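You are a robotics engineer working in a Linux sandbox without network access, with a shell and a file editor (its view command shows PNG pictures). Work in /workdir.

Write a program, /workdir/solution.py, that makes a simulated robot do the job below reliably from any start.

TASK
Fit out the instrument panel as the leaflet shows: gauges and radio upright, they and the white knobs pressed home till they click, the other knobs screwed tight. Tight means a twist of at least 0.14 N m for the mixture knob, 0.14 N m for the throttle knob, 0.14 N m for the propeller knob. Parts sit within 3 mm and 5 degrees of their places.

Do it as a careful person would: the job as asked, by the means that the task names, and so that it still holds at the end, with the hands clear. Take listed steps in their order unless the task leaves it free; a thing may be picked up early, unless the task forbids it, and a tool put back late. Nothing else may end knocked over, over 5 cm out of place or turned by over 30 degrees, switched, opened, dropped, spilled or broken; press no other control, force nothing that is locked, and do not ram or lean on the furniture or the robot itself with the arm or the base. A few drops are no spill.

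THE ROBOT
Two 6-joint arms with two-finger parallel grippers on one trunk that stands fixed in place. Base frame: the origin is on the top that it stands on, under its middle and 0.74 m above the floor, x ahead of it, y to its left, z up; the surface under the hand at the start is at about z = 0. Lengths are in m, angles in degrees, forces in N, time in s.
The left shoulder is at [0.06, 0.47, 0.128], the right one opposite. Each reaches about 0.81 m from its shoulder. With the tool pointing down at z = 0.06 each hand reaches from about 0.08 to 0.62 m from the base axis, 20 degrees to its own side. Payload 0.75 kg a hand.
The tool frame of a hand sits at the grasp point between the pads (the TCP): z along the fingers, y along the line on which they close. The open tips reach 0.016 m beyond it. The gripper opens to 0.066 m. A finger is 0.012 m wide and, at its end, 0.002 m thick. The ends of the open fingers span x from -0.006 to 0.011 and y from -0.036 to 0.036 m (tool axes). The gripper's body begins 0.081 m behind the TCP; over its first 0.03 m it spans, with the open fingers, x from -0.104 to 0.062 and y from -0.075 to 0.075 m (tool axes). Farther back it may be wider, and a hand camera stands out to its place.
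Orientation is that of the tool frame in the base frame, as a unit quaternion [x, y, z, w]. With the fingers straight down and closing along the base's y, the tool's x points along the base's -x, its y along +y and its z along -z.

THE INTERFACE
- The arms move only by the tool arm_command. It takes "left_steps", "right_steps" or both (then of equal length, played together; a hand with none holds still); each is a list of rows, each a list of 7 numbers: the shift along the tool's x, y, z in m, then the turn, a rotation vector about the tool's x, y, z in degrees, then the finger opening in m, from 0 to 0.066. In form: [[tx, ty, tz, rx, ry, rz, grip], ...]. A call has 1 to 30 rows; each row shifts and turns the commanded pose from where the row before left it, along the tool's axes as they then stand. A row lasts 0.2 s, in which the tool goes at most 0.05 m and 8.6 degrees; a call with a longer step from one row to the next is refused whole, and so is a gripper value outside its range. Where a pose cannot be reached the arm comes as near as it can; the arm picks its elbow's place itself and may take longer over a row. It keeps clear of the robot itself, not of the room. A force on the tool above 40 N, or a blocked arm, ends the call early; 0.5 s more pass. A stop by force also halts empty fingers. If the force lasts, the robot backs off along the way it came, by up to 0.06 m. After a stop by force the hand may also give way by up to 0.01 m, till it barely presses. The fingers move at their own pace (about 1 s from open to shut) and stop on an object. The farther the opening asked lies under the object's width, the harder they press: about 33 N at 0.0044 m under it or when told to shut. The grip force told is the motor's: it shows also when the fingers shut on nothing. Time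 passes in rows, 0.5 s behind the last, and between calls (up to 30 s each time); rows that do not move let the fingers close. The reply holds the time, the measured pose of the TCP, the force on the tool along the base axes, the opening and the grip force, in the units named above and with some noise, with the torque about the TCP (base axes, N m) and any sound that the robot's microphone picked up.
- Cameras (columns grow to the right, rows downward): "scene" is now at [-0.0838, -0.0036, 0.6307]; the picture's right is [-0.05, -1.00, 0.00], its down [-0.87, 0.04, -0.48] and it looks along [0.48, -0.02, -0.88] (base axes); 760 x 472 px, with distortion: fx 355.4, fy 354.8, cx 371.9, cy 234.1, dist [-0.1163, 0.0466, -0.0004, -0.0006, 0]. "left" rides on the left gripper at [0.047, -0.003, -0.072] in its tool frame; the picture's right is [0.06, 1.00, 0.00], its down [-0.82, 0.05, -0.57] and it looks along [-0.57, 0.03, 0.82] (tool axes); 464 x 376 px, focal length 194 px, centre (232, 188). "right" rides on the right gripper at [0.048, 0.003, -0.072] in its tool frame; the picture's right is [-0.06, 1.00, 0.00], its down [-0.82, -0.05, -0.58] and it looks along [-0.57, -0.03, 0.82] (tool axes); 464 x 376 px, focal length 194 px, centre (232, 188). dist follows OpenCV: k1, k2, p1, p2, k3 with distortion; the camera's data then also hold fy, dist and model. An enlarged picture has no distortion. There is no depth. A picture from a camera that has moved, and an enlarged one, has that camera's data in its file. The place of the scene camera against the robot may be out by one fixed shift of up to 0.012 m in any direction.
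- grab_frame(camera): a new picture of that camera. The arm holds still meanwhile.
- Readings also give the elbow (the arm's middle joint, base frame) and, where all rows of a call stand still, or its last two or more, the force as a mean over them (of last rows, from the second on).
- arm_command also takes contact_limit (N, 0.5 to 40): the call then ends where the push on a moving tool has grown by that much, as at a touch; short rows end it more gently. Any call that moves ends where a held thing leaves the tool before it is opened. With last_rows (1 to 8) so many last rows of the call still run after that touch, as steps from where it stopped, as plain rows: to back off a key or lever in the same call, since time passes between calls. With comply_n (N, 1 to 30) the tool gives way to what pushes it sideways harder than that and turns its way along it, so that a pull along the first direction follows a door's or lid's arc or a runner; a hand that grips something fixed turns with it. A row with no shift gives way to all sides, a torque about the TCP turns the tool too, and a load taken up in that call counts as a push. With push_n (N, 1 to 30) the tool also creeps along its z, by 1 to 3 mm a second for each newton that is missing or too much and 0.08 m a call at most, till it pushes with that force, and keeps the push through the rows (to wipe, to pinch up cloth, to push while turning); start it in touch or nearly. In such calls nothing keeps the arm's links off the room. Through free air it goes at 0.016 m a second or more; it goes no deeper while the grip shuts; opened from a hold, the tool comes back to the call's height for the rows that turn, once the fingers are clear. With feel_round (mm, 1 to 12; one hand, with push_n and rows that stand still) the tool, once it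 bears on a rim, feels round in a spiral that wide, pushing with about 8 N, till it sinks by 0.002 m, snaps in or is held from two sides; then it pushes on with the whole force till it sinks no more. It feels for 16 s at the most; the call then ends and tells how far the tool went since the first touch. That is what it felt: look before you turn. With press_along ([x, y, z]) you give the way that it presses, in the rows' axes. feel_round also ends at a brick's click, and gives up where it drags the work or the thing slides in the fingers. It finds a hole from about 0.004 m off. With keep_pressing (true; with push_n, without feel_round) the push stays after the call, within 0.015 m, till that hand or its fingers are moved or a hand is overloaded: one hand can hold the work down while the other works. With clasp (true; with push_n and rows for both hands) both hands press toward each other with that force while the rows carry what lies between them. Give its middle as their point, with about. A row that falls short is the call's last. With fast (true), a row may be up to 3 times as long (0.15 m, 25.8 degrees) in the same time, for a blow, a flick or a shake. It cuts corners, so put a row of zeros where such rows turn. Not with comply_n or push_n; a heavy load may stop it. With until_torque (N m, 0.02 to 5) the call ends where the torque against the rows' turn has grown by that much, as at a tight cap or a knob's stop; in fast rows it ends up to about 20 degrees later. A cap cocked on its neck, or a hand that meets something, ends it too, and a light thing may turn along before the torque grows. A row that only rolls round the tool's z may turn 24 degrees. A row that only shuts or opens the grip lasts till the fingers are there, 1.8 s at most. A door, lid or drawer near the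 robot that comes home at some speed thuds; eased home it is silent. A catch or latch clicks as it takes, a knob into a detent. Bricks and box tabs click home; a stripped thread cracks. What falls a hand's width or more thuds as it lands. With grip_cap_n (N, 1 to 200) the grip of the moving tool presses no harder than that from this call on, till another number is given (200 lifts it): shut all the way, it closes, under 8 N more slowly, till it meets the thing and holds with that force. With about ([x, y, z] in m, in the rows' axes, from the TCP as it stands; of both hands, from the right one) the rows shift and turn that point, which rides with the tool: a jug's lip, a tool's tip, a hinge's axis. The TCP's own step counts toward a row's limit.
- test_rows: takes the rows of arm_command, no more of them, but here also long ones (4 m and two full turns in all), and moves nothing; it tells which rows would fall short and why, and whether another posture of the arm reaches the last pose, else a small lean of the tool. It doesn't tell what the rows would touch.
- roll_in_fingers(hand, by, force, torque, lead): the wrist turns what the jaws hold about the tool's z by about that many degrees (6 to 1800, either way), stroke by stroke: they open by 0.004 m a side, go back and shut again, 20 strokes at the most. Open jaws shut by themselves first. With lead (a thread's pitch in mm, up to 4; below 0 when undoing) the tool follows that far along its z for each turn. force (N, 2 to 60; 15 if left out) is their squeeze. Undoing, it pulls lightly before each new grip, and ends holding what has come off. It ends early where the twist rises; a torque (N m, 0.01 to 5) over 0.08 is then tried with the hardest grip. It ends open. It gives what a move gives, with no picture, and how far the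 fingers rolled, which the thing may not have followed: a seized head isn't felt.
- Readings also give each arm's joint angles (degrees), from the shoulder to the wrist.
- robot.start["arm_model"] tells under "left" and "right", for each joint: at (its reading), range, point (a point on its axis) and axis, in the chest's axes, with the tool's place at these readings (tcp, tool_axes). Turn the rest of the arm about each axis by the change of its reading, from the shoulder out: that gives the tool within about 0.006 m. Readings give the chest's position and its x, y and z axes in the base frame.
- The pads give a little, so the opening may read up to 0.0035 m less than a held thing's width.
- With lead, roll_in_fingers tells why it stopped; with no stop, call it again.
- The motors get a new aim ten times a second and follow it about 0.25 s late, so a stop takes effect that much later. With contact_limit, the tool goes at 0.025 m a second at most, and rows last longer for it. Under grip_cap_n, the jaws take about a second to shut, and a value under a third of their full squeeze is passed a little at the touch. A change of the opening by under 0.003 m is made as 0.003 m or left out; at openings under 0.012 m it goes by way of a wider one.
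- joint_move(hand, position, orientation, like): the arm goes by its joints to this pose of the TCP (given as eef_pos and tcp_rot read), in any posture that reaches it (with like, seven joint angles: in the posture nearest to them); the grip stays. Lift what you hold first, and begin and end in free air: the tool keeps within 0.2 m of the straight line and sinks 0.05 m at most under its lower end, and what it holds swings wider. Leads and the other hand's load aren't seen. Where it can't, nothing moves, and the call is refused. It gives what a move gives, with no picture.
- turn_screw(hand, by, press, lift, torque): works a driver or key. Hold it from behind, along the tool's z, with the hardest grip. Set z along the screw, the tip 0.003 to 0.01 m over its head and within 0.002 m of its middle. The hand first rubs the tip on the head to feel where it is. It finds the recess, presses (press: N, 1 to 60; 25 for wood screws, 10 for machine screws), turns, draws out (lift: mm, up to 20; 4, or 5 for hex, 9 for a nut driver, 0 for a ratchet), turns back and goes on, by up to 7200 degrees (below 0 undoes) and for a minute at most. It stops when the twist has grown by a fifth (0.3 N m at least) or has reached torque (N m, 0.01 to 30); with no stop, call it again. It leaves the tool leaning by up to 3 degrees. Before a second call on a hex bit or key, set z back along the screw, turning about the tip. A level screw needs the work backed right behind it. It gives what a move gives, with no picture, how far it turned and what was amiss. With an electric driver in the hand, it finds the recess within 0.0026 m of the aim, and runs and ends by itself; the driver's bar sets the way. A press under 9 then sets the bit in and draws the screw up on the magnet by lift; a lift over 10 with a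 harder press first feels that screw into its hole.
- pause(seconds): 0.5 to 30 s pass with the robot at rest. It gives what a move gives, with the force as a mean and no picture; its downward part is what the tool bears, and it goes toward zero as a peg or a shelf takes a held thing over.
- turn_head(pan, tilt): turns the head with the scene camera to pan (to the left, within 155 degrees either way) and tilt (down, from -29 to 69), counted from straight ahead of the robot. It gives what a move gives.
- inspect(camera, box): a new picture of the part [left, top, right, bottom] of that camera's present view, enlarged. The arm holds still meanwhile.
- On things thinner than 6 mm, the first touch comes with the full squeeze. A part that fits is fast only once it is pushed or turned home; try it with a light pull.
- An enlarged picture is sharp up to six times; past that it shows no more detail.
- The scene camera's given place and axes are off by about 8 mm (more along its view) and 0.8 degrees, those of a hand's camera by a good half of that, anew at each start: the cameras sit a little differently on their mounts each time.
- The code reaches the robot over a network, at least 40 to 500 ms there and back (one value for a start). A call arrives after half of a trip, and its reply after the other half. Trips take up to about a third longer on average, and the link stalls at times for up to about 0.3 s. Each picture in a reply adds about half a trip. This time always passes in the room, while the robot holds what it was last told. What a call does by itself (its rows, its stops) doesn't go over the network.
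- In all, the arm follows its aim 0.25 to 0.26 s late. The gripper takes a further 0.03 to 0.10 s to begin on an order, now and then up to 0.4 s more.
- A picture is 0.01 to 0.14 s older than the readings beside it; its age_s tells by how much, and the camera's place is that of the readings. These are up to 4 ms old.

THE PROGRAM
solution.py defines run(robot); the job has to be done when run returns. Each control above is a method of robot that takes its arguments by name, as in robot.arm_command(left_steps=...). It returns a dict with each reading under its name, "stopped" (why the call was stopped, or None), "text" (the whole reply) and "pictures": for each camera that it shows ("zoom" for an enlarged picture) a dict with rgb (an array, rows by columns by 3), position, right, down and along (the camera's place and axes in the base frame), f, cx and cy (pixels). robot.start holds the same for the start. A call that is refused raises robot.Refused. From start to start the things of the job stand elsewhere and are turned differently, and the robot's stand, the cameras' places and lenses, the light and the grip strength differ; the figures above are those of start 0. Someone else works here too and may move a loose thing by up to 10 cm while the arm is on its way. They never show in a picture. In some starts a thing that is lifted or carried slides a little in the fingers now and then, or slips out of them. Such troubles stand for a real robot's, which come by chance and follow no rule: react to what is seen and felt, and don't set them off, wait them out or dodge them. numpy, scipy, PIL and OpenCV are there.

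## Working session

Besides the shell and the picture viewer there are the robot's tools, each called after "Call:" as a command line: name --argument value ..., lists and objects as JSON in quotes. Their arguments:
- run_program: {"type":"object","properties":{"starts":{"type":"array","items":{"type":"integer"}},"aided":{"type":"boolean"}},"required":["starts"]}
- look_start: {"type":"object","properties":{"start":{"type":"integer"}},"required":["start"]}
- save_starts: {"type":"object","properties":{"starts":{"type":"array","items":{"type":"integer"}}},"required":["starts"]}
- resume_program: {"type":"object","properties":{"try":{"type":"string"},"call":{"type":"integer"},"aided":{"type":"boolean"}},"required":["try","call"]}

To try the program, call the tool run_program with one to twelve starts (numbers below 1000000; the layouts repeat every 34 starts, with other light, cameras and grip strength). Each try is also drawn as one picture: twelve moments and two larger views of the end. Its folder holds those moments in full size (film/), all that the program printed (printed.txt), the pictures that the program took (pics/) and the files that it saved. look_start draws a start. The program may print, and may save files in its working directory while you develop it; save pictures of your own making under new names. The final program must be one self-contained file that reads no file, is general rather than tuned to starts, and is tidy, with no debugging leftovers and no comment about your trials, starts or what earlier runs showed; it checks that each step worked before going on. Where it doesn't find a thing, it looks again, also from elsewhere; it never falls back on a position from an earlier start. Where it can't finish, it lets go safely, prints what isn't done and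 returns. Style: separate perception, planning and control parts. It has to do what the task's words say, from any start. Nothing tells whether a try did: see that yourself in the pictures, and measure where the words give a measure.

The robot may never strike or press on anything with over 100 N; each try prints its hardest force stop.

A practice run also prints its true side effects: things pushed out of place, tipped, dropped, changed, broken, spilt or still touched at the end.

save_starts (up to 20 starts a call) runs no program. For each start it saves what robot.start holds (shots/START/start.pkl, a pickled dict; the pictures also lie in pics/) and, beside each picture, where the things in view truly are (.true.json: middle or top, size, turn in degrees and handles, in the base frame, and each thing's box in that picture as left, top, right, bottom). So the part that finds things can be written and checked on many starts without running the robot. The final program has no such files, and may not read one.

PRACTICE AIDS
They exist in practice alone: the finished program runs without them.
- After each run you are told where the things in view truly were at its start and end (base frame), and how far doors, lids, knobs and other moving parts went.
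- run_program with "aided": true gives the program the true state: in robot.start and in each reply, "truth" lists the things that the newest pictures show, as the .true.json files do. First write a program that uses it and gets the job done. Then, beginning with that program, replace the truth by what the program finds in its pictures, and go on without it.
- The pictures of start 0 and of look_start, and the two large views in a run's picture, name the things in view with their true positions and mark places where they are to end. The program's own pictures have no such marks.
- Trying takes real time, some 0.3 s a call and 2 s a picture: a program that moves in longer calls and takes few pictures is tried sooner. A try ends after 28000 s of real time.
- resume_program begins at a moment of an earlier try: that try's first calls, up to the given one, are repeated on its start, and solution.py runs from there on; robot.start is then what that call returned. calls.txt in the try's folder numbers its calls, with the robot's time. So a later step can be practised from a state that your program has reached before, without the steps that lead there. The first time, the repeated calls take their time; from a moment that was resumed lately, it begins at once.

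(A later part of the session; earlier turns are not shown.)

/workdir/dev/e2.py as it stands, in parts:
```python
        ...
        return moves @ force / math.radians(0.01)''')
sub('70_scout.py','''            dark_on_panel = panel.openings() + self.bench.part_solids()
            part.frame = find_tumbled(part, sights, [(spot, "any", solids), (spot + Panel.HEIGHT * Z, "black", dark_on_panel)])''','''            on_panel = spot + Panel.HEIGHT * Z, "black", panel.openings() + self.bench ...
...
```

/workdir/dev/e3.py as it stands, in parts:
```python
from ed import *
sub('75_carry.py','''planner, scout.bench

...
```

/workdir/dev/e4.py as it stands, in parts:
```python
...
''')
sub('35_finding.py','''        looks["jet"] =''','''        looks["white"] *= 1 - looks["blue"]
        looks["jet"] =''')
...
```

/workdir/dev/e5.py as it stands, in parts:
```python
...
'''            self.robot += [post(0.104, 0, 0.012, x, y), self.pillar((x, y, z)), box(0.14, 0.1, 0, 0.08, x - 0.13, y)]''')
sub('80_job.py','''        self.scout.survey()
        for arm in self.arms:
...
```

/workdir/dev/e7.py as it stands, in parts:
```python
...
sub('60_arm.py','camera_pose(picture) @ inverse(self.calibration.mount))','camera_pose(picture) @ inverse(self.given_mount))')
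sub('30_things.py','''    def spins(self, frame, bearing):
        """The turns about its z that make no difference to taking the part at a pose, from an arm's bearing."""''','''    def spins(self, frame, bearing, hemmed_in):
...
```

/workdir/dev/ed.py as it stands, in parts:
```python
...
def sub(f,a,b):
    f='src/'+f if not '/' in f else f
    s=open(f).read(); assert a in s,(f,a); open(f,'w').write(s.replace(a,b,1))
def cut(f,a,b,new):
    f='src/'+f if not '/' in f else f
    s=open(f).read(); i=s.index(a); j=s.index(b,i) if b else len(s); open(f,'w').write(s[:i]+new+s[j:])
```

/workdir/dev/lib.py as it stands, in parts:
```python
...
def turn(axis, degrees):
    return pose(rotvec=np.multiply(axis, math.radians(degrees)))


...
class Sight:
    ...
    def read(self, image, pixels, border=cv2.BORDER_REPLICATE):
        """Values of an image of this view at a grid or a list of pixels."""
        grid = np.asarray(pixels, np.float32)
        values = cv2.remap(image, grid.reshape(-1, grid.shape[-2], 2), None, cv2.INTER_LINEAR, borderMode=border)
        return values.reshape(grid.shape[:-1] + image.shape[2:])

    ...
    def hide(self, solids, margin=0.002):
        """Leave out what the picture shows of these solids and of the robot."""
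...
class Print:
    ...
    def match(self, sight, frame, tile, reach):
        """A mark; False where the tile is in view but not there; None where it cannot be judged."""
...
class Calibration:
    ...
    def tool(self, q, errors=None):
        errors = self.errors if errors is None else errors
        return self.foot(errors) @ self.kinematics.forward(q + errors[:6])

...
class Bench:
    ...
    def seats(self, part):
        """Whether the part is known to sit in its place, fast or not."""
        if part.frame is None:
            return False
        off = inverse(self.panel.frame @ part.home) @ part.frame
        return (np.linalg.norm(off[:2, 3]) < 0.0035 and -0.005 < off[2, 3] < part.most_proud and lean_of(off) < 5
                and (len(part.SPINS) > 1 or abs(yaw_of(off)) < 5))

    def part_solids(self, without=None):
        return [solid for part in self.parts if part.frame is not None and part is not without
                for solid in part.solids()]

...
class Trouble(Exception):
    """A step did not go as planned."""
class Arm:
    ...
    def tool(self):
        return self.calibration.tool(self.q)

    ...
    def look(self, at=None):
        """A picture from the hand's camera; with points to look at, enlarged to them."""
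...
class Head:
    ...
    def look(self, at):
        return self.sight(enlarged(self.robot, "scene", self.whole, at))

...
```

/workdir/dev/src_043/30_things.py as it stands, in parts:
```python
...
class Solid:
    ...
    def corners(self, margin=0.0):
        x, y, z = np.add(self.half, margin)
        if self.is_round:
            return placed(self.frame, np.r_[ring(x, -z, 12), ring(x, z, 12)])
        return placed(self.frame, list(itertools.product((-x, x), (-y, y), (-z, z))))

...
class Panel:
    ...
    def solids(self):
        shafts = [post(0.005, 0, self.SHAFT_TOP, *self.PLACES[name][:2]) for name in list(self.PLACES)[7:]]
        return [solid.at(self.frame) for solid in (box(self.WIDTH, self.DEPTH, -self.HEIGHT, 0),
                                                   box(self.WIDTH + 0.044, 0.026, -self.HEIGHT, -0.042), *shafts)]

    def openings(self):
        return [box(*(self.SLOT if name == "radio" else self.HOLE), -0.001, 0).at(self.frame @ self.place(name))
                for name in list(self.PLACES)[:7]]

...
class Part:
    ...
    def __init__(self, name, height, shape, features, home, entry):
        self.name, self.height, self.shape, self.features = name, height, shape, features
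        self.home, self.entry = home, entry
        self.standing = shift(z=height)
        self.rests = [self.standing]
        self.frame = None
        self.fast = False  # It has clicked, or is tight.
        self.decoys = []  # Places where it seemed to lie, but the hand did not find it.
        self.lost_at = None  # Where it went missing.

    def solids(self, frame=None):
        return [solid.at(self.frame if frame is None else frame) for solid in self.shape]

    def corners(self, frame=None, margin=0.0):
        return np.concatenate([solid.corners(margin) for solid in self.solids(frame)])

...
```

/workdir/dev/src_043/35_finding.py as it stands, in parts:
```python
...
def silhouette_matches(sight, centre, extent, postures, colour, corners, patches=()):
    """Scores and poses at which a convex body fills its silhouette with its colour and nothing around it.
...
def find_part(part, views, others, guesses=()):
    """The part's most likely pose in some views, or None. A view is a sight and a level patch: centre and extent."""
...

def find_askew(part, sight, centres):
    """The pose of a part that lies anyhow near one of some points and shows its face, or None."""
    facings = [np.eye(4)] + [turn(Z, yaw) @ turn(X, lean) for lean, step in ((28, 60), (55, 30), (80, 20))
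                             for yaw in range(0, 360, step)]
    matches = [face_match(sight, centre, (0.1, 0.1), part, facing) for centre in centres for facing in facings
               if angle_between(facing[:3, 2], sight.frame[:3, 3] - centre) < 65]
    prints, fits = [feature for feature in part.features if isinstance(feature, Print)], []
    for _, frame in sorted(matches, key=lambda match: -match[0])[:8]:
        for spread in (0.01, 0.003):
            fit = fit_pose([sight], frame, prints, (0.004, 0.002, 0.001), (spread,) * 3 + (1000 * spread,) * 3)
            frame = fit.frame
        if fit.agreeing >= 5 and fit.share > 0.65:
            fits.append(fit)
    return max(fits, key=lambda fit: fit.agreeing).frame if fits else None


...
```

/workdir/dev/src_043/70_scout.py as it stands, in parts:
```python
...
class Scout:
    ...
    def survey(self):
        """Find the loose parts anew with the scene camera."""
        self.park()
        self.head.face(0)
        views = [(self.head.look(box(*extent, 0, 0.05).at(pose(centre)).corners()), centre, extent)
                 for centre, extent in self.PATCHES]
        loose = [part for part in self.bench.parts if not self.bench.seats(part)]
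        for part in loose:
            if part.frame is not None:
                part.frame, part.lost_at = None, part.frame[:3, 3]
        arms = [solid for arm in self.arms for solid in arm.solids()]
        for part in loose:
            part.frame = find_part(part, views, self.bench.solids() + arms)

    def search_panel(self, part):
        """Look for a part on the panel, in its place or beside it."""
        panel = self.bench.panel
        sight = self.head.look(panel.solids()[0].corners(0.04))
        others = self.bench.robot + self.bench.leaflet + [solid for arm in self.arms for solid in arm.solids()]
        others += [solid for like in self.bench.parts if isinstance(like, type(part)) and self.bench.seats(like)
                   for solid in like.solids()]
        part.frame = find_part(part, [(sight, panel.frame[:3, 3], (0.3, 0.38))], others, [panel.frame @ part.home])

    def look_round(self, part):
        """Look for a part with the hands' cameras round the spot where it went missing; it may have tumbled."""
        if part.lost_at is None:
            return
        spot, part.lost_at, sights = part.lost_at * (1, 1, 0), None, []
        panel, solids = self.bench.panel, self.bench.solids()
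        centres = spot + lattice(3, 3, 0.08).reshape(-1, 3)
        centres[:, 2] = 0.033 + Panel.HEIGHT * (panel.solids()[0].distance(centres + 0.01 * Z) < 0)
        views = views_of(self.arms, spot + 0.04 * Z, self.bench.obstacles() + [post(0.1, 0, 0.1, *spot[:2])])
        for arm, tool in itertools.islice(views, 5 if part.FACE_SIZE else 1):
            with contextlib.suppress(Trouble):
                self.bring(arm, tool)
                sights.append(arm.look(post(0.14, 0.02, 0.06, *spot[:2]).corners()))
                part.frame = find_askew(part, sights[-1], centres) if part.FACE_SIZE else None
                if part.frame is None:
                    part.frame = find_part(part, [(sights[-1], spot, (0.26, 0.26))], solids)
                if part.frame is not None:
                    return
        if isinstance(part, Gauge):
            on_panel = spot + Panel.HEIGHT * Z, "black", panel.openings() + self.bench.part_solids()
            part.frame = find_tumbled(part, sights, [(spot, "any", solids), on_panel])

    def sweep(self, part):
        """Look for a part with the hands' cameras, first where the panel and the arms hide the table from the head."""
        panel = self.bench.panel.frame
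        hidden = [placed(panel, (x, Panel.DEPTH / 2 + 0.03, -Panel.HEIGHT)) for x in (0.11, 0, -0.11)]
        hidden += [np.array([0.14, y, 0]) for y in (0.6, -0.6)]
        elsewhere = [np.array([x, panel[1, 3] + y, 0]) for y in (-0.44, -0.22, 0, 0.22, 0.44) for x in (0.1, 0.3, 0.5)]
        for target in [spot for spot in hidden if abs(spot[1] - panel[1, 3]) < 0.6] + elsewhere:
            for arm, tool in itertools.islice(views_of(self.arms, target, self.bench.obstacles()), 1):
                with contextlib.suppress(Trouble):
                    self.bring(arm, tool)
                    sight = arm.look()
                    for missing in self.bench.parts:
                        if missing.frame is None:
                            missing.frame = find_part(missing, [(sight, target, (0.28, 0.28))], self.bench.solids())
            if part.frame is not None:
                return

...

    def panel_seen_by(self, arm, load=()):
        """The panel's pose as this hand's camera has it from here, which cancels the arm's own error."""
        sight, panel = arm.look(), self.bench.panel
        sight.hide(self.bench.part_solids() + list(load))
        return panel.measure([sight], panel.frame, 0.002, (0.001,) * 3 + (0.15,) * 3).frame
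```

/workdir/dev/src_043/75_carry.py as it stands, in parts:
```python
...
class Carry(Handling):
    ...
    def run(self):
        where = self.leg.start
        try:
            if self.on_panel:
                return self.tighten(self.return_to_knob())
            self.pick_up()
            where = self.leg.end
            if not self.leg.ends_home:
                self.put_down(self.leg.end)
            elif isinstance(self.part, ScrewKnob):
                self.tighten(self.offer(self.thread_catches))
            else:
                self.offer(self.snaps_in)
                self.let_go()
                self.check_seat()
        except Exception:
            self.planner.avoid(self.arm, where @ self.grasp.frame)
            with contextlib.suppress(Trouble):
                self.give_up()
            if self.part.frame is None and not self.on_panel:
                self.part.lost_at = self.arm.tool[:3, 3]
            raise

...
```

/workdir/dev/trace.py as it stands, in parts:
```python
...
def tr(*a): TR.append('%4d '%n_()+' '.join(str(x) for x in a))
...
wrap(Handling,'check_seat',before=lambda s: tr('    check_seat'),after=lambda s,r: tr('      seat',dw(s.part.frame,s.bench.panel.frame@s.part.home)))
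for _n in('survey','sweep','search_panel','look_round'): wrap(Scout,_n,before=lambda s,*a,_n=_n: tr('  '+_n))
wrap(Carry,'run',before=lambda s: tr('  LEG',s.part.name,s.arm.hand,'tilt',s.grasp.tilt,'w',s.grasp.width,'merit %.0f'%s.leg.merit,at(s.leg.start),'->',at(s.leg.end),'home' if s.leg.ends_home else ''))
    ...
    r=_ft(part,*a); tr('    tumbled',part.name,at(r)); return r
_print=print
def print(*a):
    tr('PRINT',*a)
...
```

View /workdir/runs/045_start209/film.png

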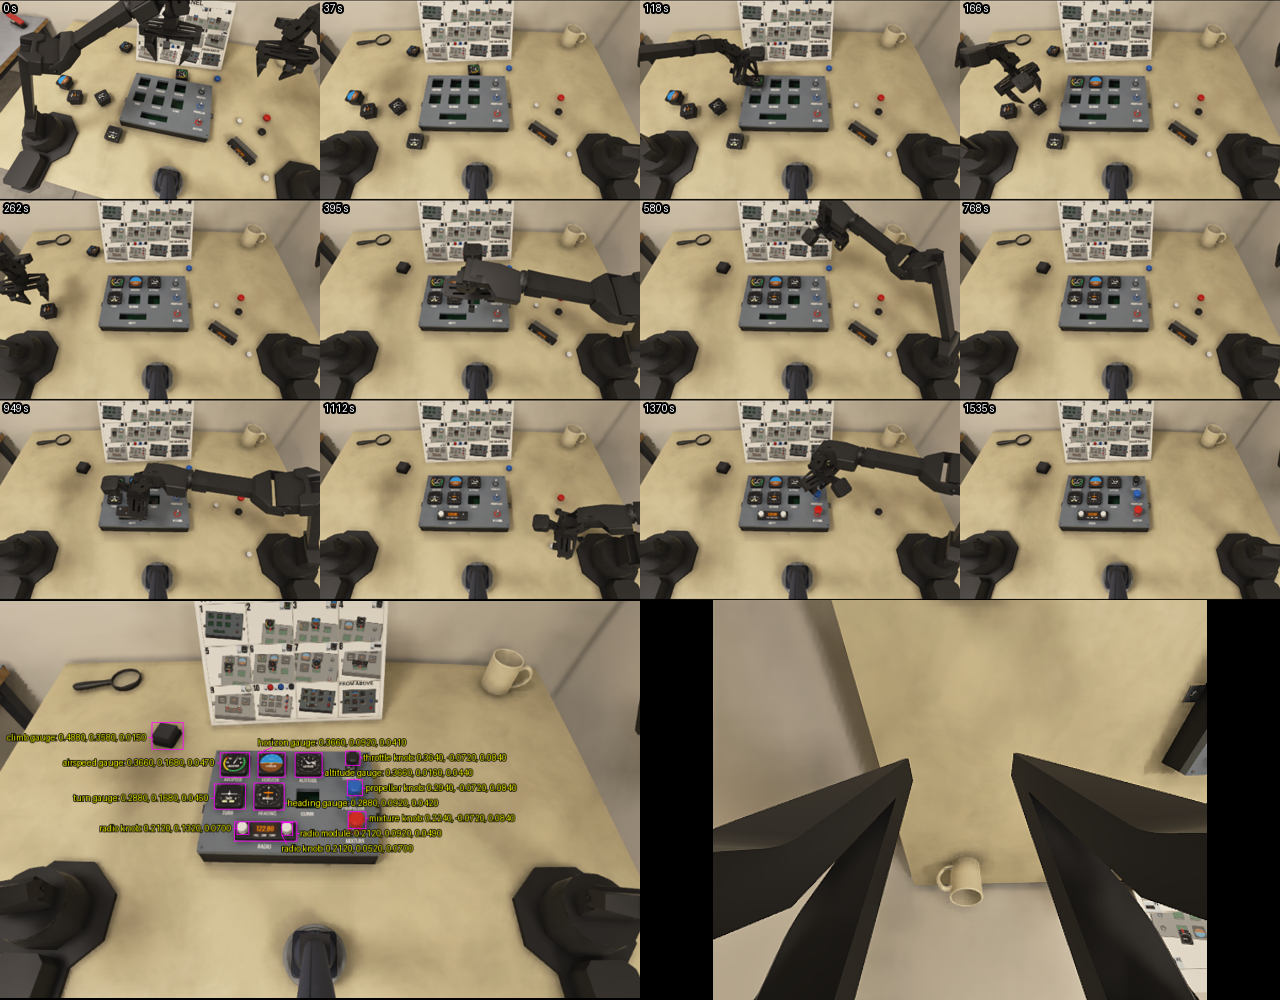

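```bash
cd /workdir/dev; grep -n "lost_at" ../src/*.py *.py | grep -v -E "^(lib|final_|e[0-9])" ; cat > e8.py <<'E'
from ed import *
sub('30_things.py','self.lost_at = None  # Where it went missing.','self.leads = []  # Spots at which to look for it while it is missing.')
sub('35_finding.py','''def find_askew(''','''def find_strays(part, views, others):
    """Up to two spots in some views where a dark thing of the part's size lies that is none of the others."""
    if not part.FACE_SIZE:
        return []
    postures, matches = [turn(Z, yaw) @ rest for rest in part.rests[:3] for yaw in range(0, 180, 30)], []
    for sight, centre, extent in views:
        sight.hide(others)
        matches += silhouette_matches(sight, centre, extent, postures, "black", part.corners(np.eye(4)))[:1]
    return [frame[:3, 3] for score, frame in sorted(matches, key=lambda match: -match[0])[:2] if score > 0.6]


def find_askew(''')
sub('70_scout.py','part.frame, part.lost_at = None, part.frame[:3, 3]','part.frame, part.leads = None, [part.frame[:3, 3]]')
sub('70_scout.py','''            part.frame = find_part(part, views, self.bench.solids() + arms)
''','''            part.frame = find_part(part, views, self.bench.solids() + arms)
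        for part in loose:
            if part.frame is None:
                part.leads += find_strays(part, views, self.bench.solids() + arms)
''')
cut('70_scout.py','''        sight = self.head.look(panel.solids()[0].corners(0.04))''','''        panel, solids = self.bench.panel, self.bench.solids()''','''        views = [(self.head.look(panel.solids()[0].corners(0.04)), panel.frame[:3, 3], (0.3, 0.38))]
        others = self.bench.robot + self.bench.leaflet + [solid for arm in self.arms for solid in arm.solids()]
        others += [solid for like in self.bench.parts if isinstance(like, type(part)) and self.bench.seats(like)
                   for solid in like.solids()]
        part.frame = find_part(part, views, others, [panel.frame @ part.home])
        if part.frame is None:
            part.leads += find_strays(part, views, others + panel.openings() + self.bench.part_solids())

    def follow_leads(self, part):
        leads, part.leads = part.leads, []
        for spot in leads:
            if part.frame is None:
                self.look_round(part, spot * (1, 1, 0))

    def look_round(self, part, spot):
        """Look for a part round a spot with the hands' cameras; it may have tumbled."""
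''')
sub('70_scout.py','''        panel, solids = self.bench.panel, self.bench.solids()
        centres''','''        panel, solids, sights = self.bench.panel, self.bench.solids(), []
        centres''')
cut('70_scout.py','''                    sight = arm.look()
                    for missing''','''    def panel_seen_by''','''                    views = [(arm.look(), target, (0.28, 0.28))]
                    for missing in self.bench.parts:
                        if missing.frame is None:
                            missing.frame = find_part(missing, views, self.bench.solids())
                    part.leads = find_strays(part, views, self.bench.solids())
                    self.follow_leads(part)
            if part.frame is not None:
                return

    def locate(self, part):
        for search in (self.follow_leads, lambda _: self.survey(), self.search_panel, self.follow_leads, self.sweep):
            if part.frame is None:
                search(part)
        if part.frame is None:
            raise Trouble(f"the {part.name} is nowhere to be seen")

''')
sub('75_carry.py','self.part.lost_at = self.arm.tool[:3, 3]','self.part.leads = [self.arm.tool[:3, 3]]')
sub('80_job.py','part.frame, part.lost_at = None, part.frame[:3, 3]','part.frame, part.leads = None, [part.frame[:3, 3]]')
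E
python3 e8.py; python3 build.py; sed -n 55,140p ../src/70_scout.py; awk 'length>120' ../src/[0-8]*.py; cat sab.py | head -60
```

```text
../src/30_things.py:189:        self.lost_at = None  # Where it went missing.
../src/70_scout.py:69:                part.frame, part.lost_at = None, part.frame[:3, 3]
../src/70_scout.py:85:        if part.lost_at is None:
../src/70_scout.py:87:        spot, part.lost_at, sights = part.lost_at * (1, 1, 0), None, []
../src/75_carry.py:97:                self.part.lost_at = self.arm.tool[:3, 3]
../src/80_job.py:32:            part.frame, part.lost_at = None, part.frame[:3, 3]
            raise Trouble(f"the {arm.hand} hand's camera does not see the panel")
        for sight in sights:
            calibration.see_tips(sight, arm.opening)
        calibration.learn(panel.frame)

    def survey(self):
        """Find the loose parts anew with the scene camera."""
        self.park()
        self.head.face(0)
        views = [(self.head.look(box(*extent, 0, 0.05).at(pose(centre)).corners()), centre, extent)
                 for centre, extent in self.PATCHES]
        loose = [part for part in self.bench.parts if not self.bench.seats(part)]
        for part in loose:
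            if part.frame is not None:
                part.frame, part.leads = None, [part.frame[:3, 3]]
        arms = [solid for arm in self.arms for solid in arm.solids()]
        for part in loose:
            part.frame = find_part(part, views, self.bench.solids() + arms)
        for part in loose:
            if part.frame is None:
                part.leads += find_strays(part, views, self.bench.solids() + arms)

    def search_panel(self, part):
        """Look for a part on the panel, in its place or beside it."""
        panel = self.bench.panel
        views = [(self.head.look(panel.solids()[0].corners(0.04)), panel.frame[:3, 3], (0.3, 0.38))]
        others = self.bench.robot + self.bench.leaflet + [solid for arm in self.arms for solid in arm.solids()]
        others += [solid for like in self.bench.parts if isinstance(like, type(part)) and self.bench.seats(like)
                   for solid in like.solids()]
        part.frame = find_part(part, views, others, [panel.frame @ part.home])
        if part.frame is None:
            part.leads += find_strays(part, views, others + panel.openings() + self.bench.part_solids())

    def follow_leads(self, part):
        leads, part.leads = part.leads, []
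        for spot in leads:
            if part.frame is None:
                self.look_round(part, spot * (1, 1, 0))

    def look_round(self, part, spot):
        """Look for a part round a spot with the hands' cameras; it may have tumbled."""
        panel, solids, sights = self.bench.panel, self.bench.solids(), []
        centres = spot + lattice(3, 3, 0.08).reshape(-1, 3)
        centres[:, 2] = 0.033 + Panel.HEIGHT * (panel.solids()[0].distance(centres + 0.01 * Z) < 0)
        views = views_of(self.arms, spot + 0.04 * Z, self.bench.obstacles() + [post(0.1, 0, 0.1, *spot[:2])])
        for arm, tool in itertools.islice(views, 5 if part.FACE_SIZE else 1):
            with contextlib.suppress(Trouble):
                self.bring(arm, tool)
                sights.append(arm.look(post(0.14, 0.02, 0.06, *spot[:2]).corners()))
                part.frame = find_askew(part, sights[-1], centres) if part.FACE_SIZE else None
                if part.frame is None:
                    part.frame = find_part(part, [(sights[-1], spot, (0.26, 0.26))], solids)
                if part.frame is not None:
                    return
        if isinstance(part, Gauge):
            on_panel = spot + Panel.HEIGHT * Z, "black", panel.openings() + self.bench.part_solids()
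            part.frame = find_tumbled(part, sights, [(spot, "any", solids), on_panel])

    def sweep(self, part):
        """Look for a part with the hands' cameras, first where the panel and the arms hide the table from the head."""
        panel = self.bench.panel.frame
        hidden = [placed(panel, (x, Panel.DEPTH / 2 + 0.03, -Panel.HEIGHT)) for x in (0.11, 0, -0.11)]
        hidden += [np.array([0.14, y, 0]) for y in (0.6, -0.6)]
        elsewhere = [np.array([x, panel[1, 3] + y, 0]) for y in (-0.44, -0.22, 0, 0.22, 0.44) for x in (0.1, 0.3, 0.5)]
        for target in [spot for spot in hidden if abs(spot[1] - panel[1, 3]) < 0.6] + elsewhere:
            for arm, tool in itertools.islice(views_of(self.arms, target, self.bench.obstacles()), 1):
                with contextlib.suppress(Trouble):
                    self.bring(arm, tool)
                    views = [(arm.look(), target, (0.28, 0.28))]
                    for missing in self.bench.parts:
                        if missing.frame is None:
                            missing.frame = find_part(missing, views, self.bench.solids())
                    part.leads = find_strays(part, views, self.bench.solids())
                    self.follow_leads(part)
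            if part.frame is not None:
                return

    def locate(self, part):
        for search in (self.follow_leads, lambda _: self.survey(), self.search_panel, self.follow_leads, self.sweep):
            if part.frame is None:
                search(part)
        if part.frame is None:
            raise Trouble(f"the {part.name} is nowhere to be seen")

    def panel_seen_by(self, arm, load=()):
        """The panel's pose as this hand's camera has it from here, which cancels the arm's own error."""
# sabotage: drop each gauge / the radio once, tipped
SAB={}; _co=Carry.carry_over
def carry_over(s,frame,above):
    if s.part.name in SAB or isinstance(s.part,Knob): return _co(s,frame,above)
    SAB[s.part.name]=1; arm=s.arm; B=s.bench
    rng=np.random.default_rng(int(abs(B.panel.frame[1,3])*1e5)%1000+len(SAB))
    goal=arm.calibration.lifted(s.tool_for(frame),above); solids=B.obstacles(s.part)+[Bench.CLUTTER]; load=s.part.corners(s.held)
    path=route(arm,arm.calibration.joints(goal),arm.grip,solids,load)
    k=int(rng.integers(len(path)//3,len(path)+1)); arm.follow(path[:max(k,1)])
    for _ in range(40):
        a=rng.uniform(0,6.28); t=turn((math.cos(a),math.sin(a),0),rng.uniform(25,50))@arm.tool; t[:3,3]=arm.tool[:3,3]+0.012*Z
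        q=arm.calibration.joints(t)
        if arm.kinematics.ease(q)>3 and abs(q-arm.q).max()<70 and clearance(arm,[q],0.066,solids,load)>0.005: arm.follow(joint_line(arm,arm.q,q)); break
    arm.set_grip(s.grasp.opening); arm.set_grip(0); _print(n_(),'DROP',s.part.name,arm.tool[:3,3].round(3))
    raise Trouble('sabotage')
Carry.carry_over=carry_over
```

```bash
cd /workdir/dev; python3 - <<'E'
from ed import *
sub('70_scout.py','''            if part.frame is None:
                part.leads += find_strays(part, views, self.bench.solids() + arms)
''','''            part.leads = part.leads + find_strays(part, views, self.bench.solids() + arms) if part.frame is None else []
''')
E
python3 build.py; awk 'length>120' ../src/[0-8]*.py; sed -n 196,240p ../runs/045_start209/calls.txt | cut -c1-90 | tr '\n' ';'; echo; for r in 044_start161 045_start178 045_start281; do echo $r; wc -l < ../runs/$r/calls.txt; done; python3 - <<'E'
import re
s=open('/workdir/dev/trace.py').read()
if 'find_strays' not in s:
    s=s.replace("_print=print\n","""_fs=find_strays
def find_strays(part,*a):
    r=_fs(part,*a)
    if r: tr('    strays',part.name,[x.round(3) for x in r])
    return r
_print=print
""",1)
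    s=s.replace("before=lambda s,*a,_n=_n: tr('  '+_n))","before=lambda s,*a,_n=_n: tr('  '+_n,*[np.round(x,3) for x in a[1:]]))",1)
    open('/workdir/dev/trace.py','w').write(s)
E
python3 build.py dev; grep -n "strays" trace.py
```

```text
196 296.2 s arm_command;197 296.5 s inspect;198 298.1 s arm_command;199 298.4 s inspect;200 300.0 s arm_command;201 301.1 s arm_command;202 302.3 s arm_command;203 303.6 s arm_command;204 305.2 s arm_command;205 305.5 s inspect;206 307.0 s arm_command;207 307.3 s inspect;208 309.5 s arm_command;209 314.2 s arm_command;210 315.2 s arm_command;211 316.2 s arm_command;212 318.2 s arm_command;213 319.1 s joint_move;214 323.8 s arm_command;215 329.6 s arm_command;216 329.9 s inspect;217 345.2 s arm_command;218 350.6 s arm_command;219 350.9 s inspect;220 363.4 s arm_command;221 363.6 s inspect;222 377.2 s arm_command;223 380.8 s arm_command;224 381.0 s inspect;225 394.9 s arm_command;226 395.1 s inspect;227 411.2 s arm_command;228 412.4 s turn_head;229 412.7 s grab_frame;230 413.1 s inspect;231 413.5 s inspect;232 413.9 s inspect;233 414.3 s inspect;234 414.7 s inspect;235 415.0 s inspect;236 426.5 s inspect;237 432.9 s arm_command;238 433.2 s grab_frame;239 439.0 s arm_command;240 443.1 s arm_command;
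044_start161
673
045_start178
706
045_start281
780
106:_fs=find_strays
107:def find_strays(part,*a):
109:    if r: tr('    strays',part.name,[x.round(3) for x in r])
```

Call:
run_program --starts '[209,161,178,281,183]' --aided true

```text
start 209: the program ran to its end; ended at 1008 s after 656 calls; force stops 2, the hardest at 40 N; side effects: none; picture: runs/046_start209/film.png
truly, at the start (base frame, m): airspeed gauge middle [0.463, 0.02, 0.017], turned 7.0 degrees; horizon gauge middle [0.304, 0.523, 0.023], turned -5.0 degrees; altitude gauge middle [0.264, 0.322, 0.02], turned 137.0 degrees; turn gauge middle [0.122, 0.223, 0.018], turned -92.0 degrees; heading gauge middle [0.241, 0.439, 0.021], turned -167.0 degrees; climb gauge middle [0.594, 0.328, 0.015], turned -17.0 degrees; radio module middle [0.163, -0.246, 0.016], turned -129.0 degrees; radio knob middle [0.083, -0.332, 0.007], turned -118.0 degrees; radio knob middle [0.289, -0.242, 0.007], turned 126.0 degrees; mixture knob middle [0.327, -0.359, 0.01], turned -57.0 degrees; throttle knob middle [0.258, -0.332, 0.01], turned 53.0 degrees; propeller knob middle [0.491, -0.146, 0.01], turned -167.0 degrees; leaflet middle [0.636, 0.054, 0.133], turned -86.0 degrees
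truly, at the end (base frame, m): airspeed gauge middle [0.366, 0.168, 0.047], turned -90.0 degrees; horizon gauge middle [0.366, 0.092, 0.041], turned -90.0 degrees; altitude gauge middle [0.366, 0.016, 0.044], turned -90.0 degrees; turn gauge middle [0.288, 0.168, 0.045], turned -90.0 degrees; heading gauge middle [0.288, 0.092, 0.042], turned -90.0 degrees; climb gauge middle [0.288, 0.016, 0.048], turned -90.0 degrees; radio module middle [0.212, 0.092, 0.049], turned -90.0 degrees; radio knob middle [0.212, 0.052, 0.07], turned 173.0 degrees; radio knob middle [0.212, 0.132, 0.07], turned -81.0 degrees; mixture knob middle [0.224, -0.072, 0.084], turned 84.0 degrees; throttle knob middle [0.364, -0.072, 0.084], turned 162.0 degrees; propeller knob middle [0.294, -0.072, 0.084], turned -85.0 degrees
53 Trouble: the fingers do not hold the airspeed gauge

start 161: the program ran to its end; ended at 1287 s after 717 calls; force stops 4, the hardest at 40 N; side effects: none; picture: runs/046_start161/film.png
truly, at the start (base frame, m): airspeed gauge middle [0.465, -0.082, 0.017], turned 1.0 degrees; horizon gauge middle [0.114, 0.147, 0.023], turned 39.0 degrees; altitude gauge middle [0.413, 0.378, 0.02], turned 139.0 degrees; turn gauge middle [0.228, 0.345, 0.018], turned 91.0 degrees; heading gauge middle [0.048, 0.263, 0.021], turned -62.0 degrees; climb gauge middle [0.244, 0.194, 0.015], turned -23.0 degrees; radio module middle [0.199, -0.319, 0.016], turned 34.0 degrees; radio knob middle [0.419, -0.271, 0.007], turned -67.0 degrees; radio knob middle [0.085, -0.306, 0.007], turned -108.0 degrees; mixture knob middle [0.337, -0.277, 0.01], turned -116.0 degrees; throttle knob middle [0.262, -0.498, 0.01], turned -12.0 degrees; propeller knob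 middle [0.098, -0.042, 0.01], turned 72.0 degrees; leaflet middle [0.639, 0.042, 0.133], turned -92.0 degrees
truly, at the end (base frame, m): airspeed gauge middle [0.366, 0.068, 0.047], turned -90.0 degrees; horizon gauge middle [0.366, -0.008, 0.041], turned -90.0 degrees; altitude gauge middle [0.366, -0.084, 0.044], turned -90.0 degrees; turn gauge middle [0.288, 0.068, 0.045], turned -90.0 degrees; heading gauge middle [0.288, -0.008, 0.042], turned -90.0 degrees; climb gauge middle [0.288, -0.084, 0.048], turned -90.0 degrees; radio module middle [0.212, -0.008, 0.049], turned -90.0 degrees; radio knob middle [0.212, -0.048, 0.07], turned 6.0 degrees; radio knob middle [0.212, 0.032, 0.07], turned 1.0 degrees; mixture knob middle [0.224, -0.172, 0.084], turned -90.0 degrees; throttle knob middle [0.364, -0.172, 0.084], turned 134.0 degrees; propeller knob middle [0.294, -0.172, 0.084], turned -143.0 degrees
294 Trouble: the heading gauge has swung in the fingers

start 178: the program ran to its end; ended at 1135 s after 760 calls; force stops 2, the hardest at 40 N; side effects: none; picture: runs/046_start178/film.png
truly, at the start (base frame, m): airspeed gauge middle [0.136, 0.018, 0.017], turned 143.0 degrees; horizon gauge middle [0.475, 0.296, 0.023], turned 179.0 degrees; altitude gauge middle [0.458, 0.063, 0.02], turned 174.0 degrees; turn gauge middle [0.366, 0.193, 0.018], turned -26.0 degrees; heading gauge middle [0.14, 0.338, 0.021], turned 124.0 degrees; climb gauge middle [0.237, 0.186, 0.015], turned 13.0 degrees; radio module middle [0.406, -0.438, 0.016], turned 53.0 degrees; radio knob middle [0.322, -0.38, 0.007], turned 106.0 degrees; radio knob middle [0.449, -0.281, 0.007], turned -158.0 degrees; mixture knob middle [0.028, -0.149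, 0.01], turned -83.0 degrees; throttle knob middle [0.249, -0.272, 0.01], turned -166.0 degrees; propeller knob middle [0.383, -0.256, 0.01], turned -136.0 degrees; leaflet middle [0.632, -0.059, 0.133], turned -92.0 degrees; mug middle [0.69, -0.61, 0.048], turned -110.0 degrees
truly, at the end (base frame, m): airspeed gauge middle [0.366, 0.068, 0.047], turned -90.0 degrees; horizon gauge middle [0.366, -0.008, 0.041], turned -90.0 degrees; altitude gauge middle [0.366, -0.084, 0.044], turned -90.0 degrees; turn gauge middle [0.288, 0.068, 0.045], turned -90.0 degrees; heading gauge middle [0.288, -0.008, 0.042], turned -90.0 degrees; climb gauge middle [0.288, -0.084, 0.048], turned -90.0 degrees; radio module middle [0.212, -0.008, 0.049], turned -90.0 degrees; radio knob middle [0.212, 0.032, 0.07], turned -107.0 degrees; radio knob middle [0.212, -0.048, 0.07], turned -22.0 degrees; mixture knob middle [0.224, -0.172, 0.084], turned 83.0 degrees; throttle knob middle [0.364, -0.172, 0.084], turned 69.0 degrees; propeller knob middle [0.294, -0.172, 0.084], turned -85.0 degrees
322 Trouble: the fingers do not hold the radio
468 Trouble: the mixture knob is not where the hand expects it

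start 281: the program ran to its end; ended at 1309 s after 816 calls; force stops 1, the hardest at 40 N; side effects: none; picture: runs/046_start281/film.png
truly, at the start (base frame, m): airspeed gauge middle [0.266, 0.384, 0.017], turned -149.0 degrees; horizon gauge middle [0.117, 0.18, 0.023], turned -62.0 degrees; altitude gauge middle [0.474, -0.049, 0.02], turned -115.0 degrees; turn gauge middle [0.497, 0.283, 0.018], turned 96.0 degrees; heading gauge middle [0.129, 0.298, 0.021], turned 87.0 degrees; climb gauge middle [0.219, 0.186, 0.015], turned -76.0 degrees; radio module middle [0.515, -0.335, 0.016], turned -178.0 degrees; radio knob middle [0.054, -0.232, 0.007], turned 97.0 degrees; radio knob middle [0.036, -0.354, 0.007], turned 43.0 degrees; mixture knob middle [0.083, -0.028, 0.01], turned 92.0 degrees; throttle knob middle [0.242, -0.354, 0.01], turned -39.0 degrees; propeller knob middle [0.187, -0.372, 0.01], turned -78.0 degrees; leaflet middle [0.658, -0.031, 0.133], turned -90.0 degrees
truly, at the end (base frame, m): airspeed gauge middle [0.366, 0.068, 0.047], turned -90.0 degrees; horizon gauge middle [0.366, -0.008, 0.041], turned -90.0 degrees; altitude gauge middle [0.366, -0.084, 0.044], turned -90.0 degrees; turn gauge middle [0.288, 0.068, 0.045], turned -90.0 degrees; heading gauge middle [0.288, -0.008, 0.042], turned -90.0 degrees; climb gauge middle [0.288, -0.084, 0.048], turned -90.0 degrees; radio module middle [0.212, -0.008, 0.049], turned -90.0 degrees; radio knob middle [0.212, -0.048, 0.07], turned 162.0 degrees; radio knob middle [0.212, 0.032, 0.07], turned 95.0 degrees; mixture knob middle [0.224, -0.172, 0.084], turned -114.0 degrees; throttle knob middle [0.364, -0.172, 0.084], turned 63.0 degrees; propeller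 knob middle [0.294, -0.172, 0.084], turned 29.0 degrees
597 Trouble: the fingers do not hold the mixture knob

start 183: the program ran to its end; ended at 1025 s after 765 calls; force stops 4, the hardest at 40 N; side effects: none; picture: runs/046_start183/film.png
truly, at the start (base frame, m): airspeed gauge middle [0.458, 0.204, 0.017], turned -170.0 degrees; horizon gauge middle [0.253, 0.323, 0.023], turned -73.0 degrees; altitude gauge middle [0.136, 0.319, 0.02], turned -111.0 degrees; turn gauge middle [0.372, 0.285, 0.018], turned -18.0 degrees; heading gauge middle [0.276, 0.48, 0.021], turned 133.0 degrees; climb gauge middle [0.441, 0.414, 0.015], turned 112.0 degrees; radio module middle [0.404, -0.387, 0.016], turned 2.0 degrees; radio knob middle [0.442, 0.114, 0.007], turned -7.0 degrees; radio knob middle [0.356, -0.17, 0.007], turned 21.0 degrees; mixture knob middle [0.203, -0.184, 0.01], turned 59.0 degrees; throttle knob middle [0.262, -0.354, 0.01], turned 84.0 degrees; propeller knob middle [0.436, -0.156, 0.01], turned -143.0 degrees; leaflet middle [0.62, 0.128, 0.133], turned -95.0 degrees
truly, at the end (base frame, m): airspeed gauge middle [0.366, 0.168, 0.047], turned -90.0 degrees; horizon gauge middle [0.366, 0.092, 0.041], turned -90.0 degrees; altitude gauge middle [0.366, 0.016, 0.044], turned -90.0 degrees; turn gauge middle [0.288, 0.168, 0.045], turned -90.0 degrees; heading gauge middle [0.288, 0.092, 0.042], turned -90.0 degrees; climb gauge middle [0.288, 0.016, 0.048], turned -90.0 degrees; radio module middle [0.212, 0.092, 0.049], turned -90.0 degrees; radio knob middle [0.212, 0.052, 0.07], turned -87.0 degrees; radio knob middle [0.212, 0.132, 0.07], turned -106.0 degrees; mixture knob middle [0.224, -0.072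, 0.084], turned 155.0 degrees; throttle knob middle [0.364, -0.072, 0.084], turned -162.0 degrees; propeller knob middle [0.294, -0.072, 0.084], turned -124.0 degrees
```

```bash
cd /workdir; ls; wc -l src/*; cat src/35_finding*
```

```text
__pycache__
dev
pics
runs
shots
solution.py
src
start0
tmp
    15 src/00_head.py
    87 src/10_geometry.py
   305 src/20_sight.py
   421 src/30_things.py
   176 src/35_finding.py
    80 src/40_kinematics.py
    59 src/45_calibration.py
   301 src/50_planning.py
   200 src/60_arm.py
    30 src/65_head.py
   142 src/70_scout.py
   338 src/75_carry.py
    68 src/80_job.py
   182 src/90_sheet.py
  2404 total
# ======================================================================================
# Perception: finding things in a picture
# ======================================================================================

def best_match(sight, plane, extent, pitch, patterns, image=None, method=cv2.TM_CCOEFF_NORMED):
    """Where on a frame's xy plane one of several patterns fits best: (score, key, position)."""
    columns, rows = (round(length / pitch) for length in extent)
    flat, _ = sight.flattened(plane, columns, rows, pitch, image)
    results = []
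    for key, pattern in patterns.items():
        scores = cv2.matchTemplate(flat, pattern, method)
        _, score, _, (column, row) = cv2.minMaxLoc(scores)
        results.append((score, key, placed(plane, lattice(*scores.shape[::-1], pitch)[row, column])))
    return max(results, key=lambda result: result[0])


def face_match(sight, centre, extent, part, facing=np.eye(4)):
    """The score and the pose of the best place, level with centre, for a part's face that looks along a frame's z."""
    pitch, size, ray = 0.0015, part.FACE_SIZE, centre - sight.frame[:3, 3]
    patterns = {yaw: part.face.tile(0, 0, size, size, pitch, yaw) for yaw in range(0, 360, 10)}
    # The face's axes as the camera throws them on the level plane.
    plane = pose(centre)
    plane[:3, :2] = facing[:3, :2] - np.outer(ray / ray[2], facing[2, :2])
    score, yaw, position = best_match(sight, plane, np.add(extent, size), pitch, patterns)
    return score, pose(position) @ facing @ turn(Z, yaw)


def find_panel(sight):
    """The panel's rough pose, by its grey plate and its dark openings."""
    pitch, patterns = 0.003, {}
    for yaw in range(-135, -44, 3):
        x, y, _ = np.moveaxis(placed(turn(Z, -yaw), lattice(96, 124, pitch)), -1, 0)
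        pattern = np.where((abs(x) < Panel.WIDTH / 2) & (abs(y) < Panel.DEPTH / 2), 0.45, 0.8)
        for name, (middle_x, middle_y, *_) in list(Panel.PLACES.items())[:7]:
            width, depth = Panel.SLOT if name == "radio" else Panel.HOLE
            pattern[(abs(x - middle_x) < width / 2) & (abs(y - middle_y) < depth / 2)] = 0.0
        patterns[yaw] = cv2.GaussianBlur(pattern.astype(np.float32), (0, 0), 1)
    shade = np.log(sight.rgb[..., 0] + 10)
    _, yaw, position = best_match(sight, shift(0.3, 0, Panel.HEIGHT), (0.56, 1.0), pitch, patterns, shade)
    return upright(position, yaw)


def find_leaflet(sight):
    """The middle of the leaflet's foot, with x pointing to its back, by where the table gives way to the paper."""
    pitch, patterns = 0.004, {}
    for yaw in range(-20, 21, 2):
        x, y, _ = np.moveaxis(placed(turn(Z, -yaw), lattice(48, 120, pitch)), -1, 0)
        paper = (abs(y) < 0.21) & (0 < x) & (x < 0.02)
        around = (abs(y) < 0.24) & (abs(x) < 0.02) & ~paper
        patterns[yaw] = (paper / paper.sum() - around / around.sum()).astype(np.float32)
    score, yaw, position = best_match(sight, shift(0.55), (0.42, 1.2), pitch, patterns,
                                      likeness(sight, "white"), cv2.TM_CCORR)
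    return score, upright(position, yaw)


def likeness(sight, colour):
    """How much each pixel looks like that colour and unlike the table, from 0 to 1."""
    if colour not in sight.likenesses:
        pixels = sight.rgb[::3, ::3].reshape(-1, 3) + 1
        red, green, blue = pixels.T
        tan = pixels[(blue < 0.83 * green) & (blue > 0.4 * green) & (red > 0.9 * green) & (red < 1.4 * green)
                     & (green > 70)]
        table = np.median(tan, 0) if len(tan) > 50 else np.array([200.0, 185.0, 130.0])
        red, green, blue = np.moveaxis(np.log((cv2.GaussianBlur(sight.rgb, (0, 0), 0.6) + 4) / table), -1, 0)

        def above(values, threshold, softness):
            return np.clip(0.5 + (values - threshold) / softness, 0, 1)

        plain = above(-abs(red - blue + 0.2), -0.8, 0.2) * above(green - red, -0.5, 0.2)
        looks = {"black": above(-green, 0.75, 0.3) * plain, "red": above(red - green, 0.45, 0.3),
                 "blue": above(blue - red, 0.95, 0.4), "white": above(blue - red, 0.17, 0.12) * above(blue, 0.05, 0.2)}
        looks["white"] *= 1 - looks["blue"]
        looks["jet"] = above(-green, 1.2, 0.7)
        looks["any"] = np.maximum(above(-green, 0.5, 0.3), above(blue - red, 0.17, 0.12))
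        sight.likenesses = {name: image.astype(np.float32) for name, image in looks.items()}
    return sight.likenesses[colour]


def silhouette_matches(sight, centre, extent, postures, colour, corners, patches=()):
    """Scores and poses at which a convex body fills its silhouette with its colour and nothing around it.

    A patch is some points of the body, a colour and what that colour counts for there.
    """
    pitch = 0.004
    spots = (lattice(round(extent[0] / pitch), round(extent[1] / pitch), pitch) + centre).reshape(-1, 3)
    middle = sight.project(spots + placed(postures[0], corners.mean(0)) * Z)[:, None]
    spots = spots[(sight.shows(middle) & (sight.read(likeness(sight, colour), middle) > 0.5))[:, 0]][:4000]
    if not len(spots):
        return []
    compass = ring(1, 0, 16)[:, :2]
    margin = 0.003 * sight.focal[0] / np.linalg.norm(spots - sight.frame[:3, 3], axis=1)[:, None, None] + 1
    postures = [pose(-placed(posture, corners.mean(0)) * (1, 1, 0)) @ posture for posture in postures]
    scores = np.zeros((len(postures), len(spots)))
    for index, posture in enumerate(postures):
        pixels = sight.project(spots[:, None] + placed(posture, corners))
        rim = np.take_along_axis(pixels, (pixels @ compass.T).argmax(1)[..., None], 1)
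        outside, centres = rim + margin * compass, pixels.mean(1, keepdims=True)
        outside, rim = (np.concatenate([p * t + np.roll(p, 1, 1) * (1 - t) for t in (0.25, 0.5, 0.75, 1)], 1)
                        for p in (outside, rim))
        tests = [(0.75 * rim + 0.25 * centres, colour, 0.5), (0.3 * rim + 0.7 * centres, colour, 0.5),
                 (outside, colour, -1)]
        tests += [(sight.project(spots[:, None] + placed(posture, points)), *rest) for points, *rest in patches]
        for probes, look, weight in tests:
            seen, unsure = sight.shows(probes), 0.1 * probes.shape[1]
            filled = (sight.read(likeness(sight, look), probes) * seen).sum(1)
            scores[index] += weight * (filled + 0.5 * unsure * (weight < 0)) / (seen.sum(1) + unsure)
    matches = []
    for spot in np.argsort(-scores.max(0))[:400]:
        frame = pose(spots[spot]) @ postures[scores[:, spot].argmax()]
        if scores[:, spot].max() > 0.25 and all(gap(frame, other)[0] > 0.025 for _, other in matches):
            matches.append((scores[:, spot].max(), frame))
    return matches


def find_part(part, views, others, guesses=()):
    """The part's most likely pose in some views, or None. A view is a sight and a level patch: centre and extent."""
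    matches = []
    for sight, centre, extent in views:
        sight.hide([solid for solid in others if not part.stands_out_over(solid)])
        matches += [(score, frame, sight) for score, frame in part.search(sight, np.array(centre, float), extent)]
        matches += [(0.6, frame, sight) for frame in guesses]
    best = (0.7 + part.LEAST_SHARE, None)
    for score, frame, sight in sorted(matches, key=lambda match: -match[0])[:5]:
        if score > 0.45 and all(solid.distance(frame[:3, 3]) > 0 for solid in others):
            fit = part.best_fit(sight, part.lookalikes(frame), 0.006, part.doubt(frame, 0.005, 6))
            score += fit.share - 0.15 * min(2, sum(gap(fit.frame, decoy)[0] < 0.02 for decoy in part.decoys))
            if fit.agreeing >= 3 and score > best[0]:
                best = (score, fit.frame)
    return best[1]


def find_strays(part, views, others):
    """Up to two spots in some views where a dark thing of the part's size lies that is none of the others."""
    if not part.FACE_SIZE:
        return []
    postures, matches = [turn(Z, yaw) @ rest for rest in part.rests[:3] for yaw in range(0, 180, 30)], []
    for sight, centre, extent in views:
        sight.hide(others)
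        matches += silhouette_matches(sight, centre, extent, postures, "black", part.corners(np.eye(4)))[:1]
    return [frame[:3, 3] for score, frame in sorted(matches, key=lambda match: -match[0])[:2] if score > 0.6]


def find_askew(part, sight, centres):
    """The pose of a part that lies anyhow near one of some points and shows its face, or None."""
    facings = [np.eye(4)] + [turn(Z, yaw) @ turn(X, lean) for lean, step in ((28, 60), (55, 30), (80, 20))
                             for yaw in range(0, 360, step)]
    matches = [face_match(sight, centre, (0.1, 0.1), part, facing) for centre in centres for facing in facings
               if angle_between(facing[:3, 2], sight.frame[:3, 3] - centre) < 65]
    prints, fits = [feature for feature in part.features if isinstance(feature, Print)], []
    for _, frame in sorted(matches, key=lambda match: -match[0])[:8]:
        for spread in (0.01, 0.003):
            fit = fit_pose([sight], frame, prints, (0.004, 0.002, 0.001), (spread,) * 3 + (1000 * spread,) * 3)
            frame = fit.frame
        if fit.agreeing >= 5 and fit.share > 0.65:
            fits.append(fit)
    return max(fits, key=lambda fit: fit.agreeing).frame if fits else None


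def find_tumbled(gauge, sights, levels):
    """The pose of a gauge that lies on its side or face down, by its outline in several views; or None.

    A level is the middle of a patch, the colour in which the gauge stands out there, and the solids to leave out.
    """
    def fitted(views, frame, reaches):
        return fit_pose(views, frame, gauge.outlines, reaches, level_doubt(frame, 0.005, 8))

    fits = []
    for sight, (centre, colour, others) in itertools.product(sights, levels):
        sight.hide(others)
        matches = sorted(gauge.search_tumbled(sight, centre, (0.26, 0.26), colour), key=lambda match: -match[0])
        sight.hide([])
        fits += [fitted([sight], frame, (0.008, 0.004, 0.002, 0.001)) for score, frame in matches[:6] if score > 0.4]
    fits = sorted(fits, key=lambda fit: -fit.share * min(fit.agreeing, 6))[:10]
    fits = [fitted(sights, fit.frame, (0.004, 0.002, 0.001)) for fit in fits]
    return max((fit for fit in fits if fit.agreeing > 12 and fit.share > 0.6), key=lambda fit: fit.agreeing,
               default=Fit(None, 0, 0, None)).frame
```

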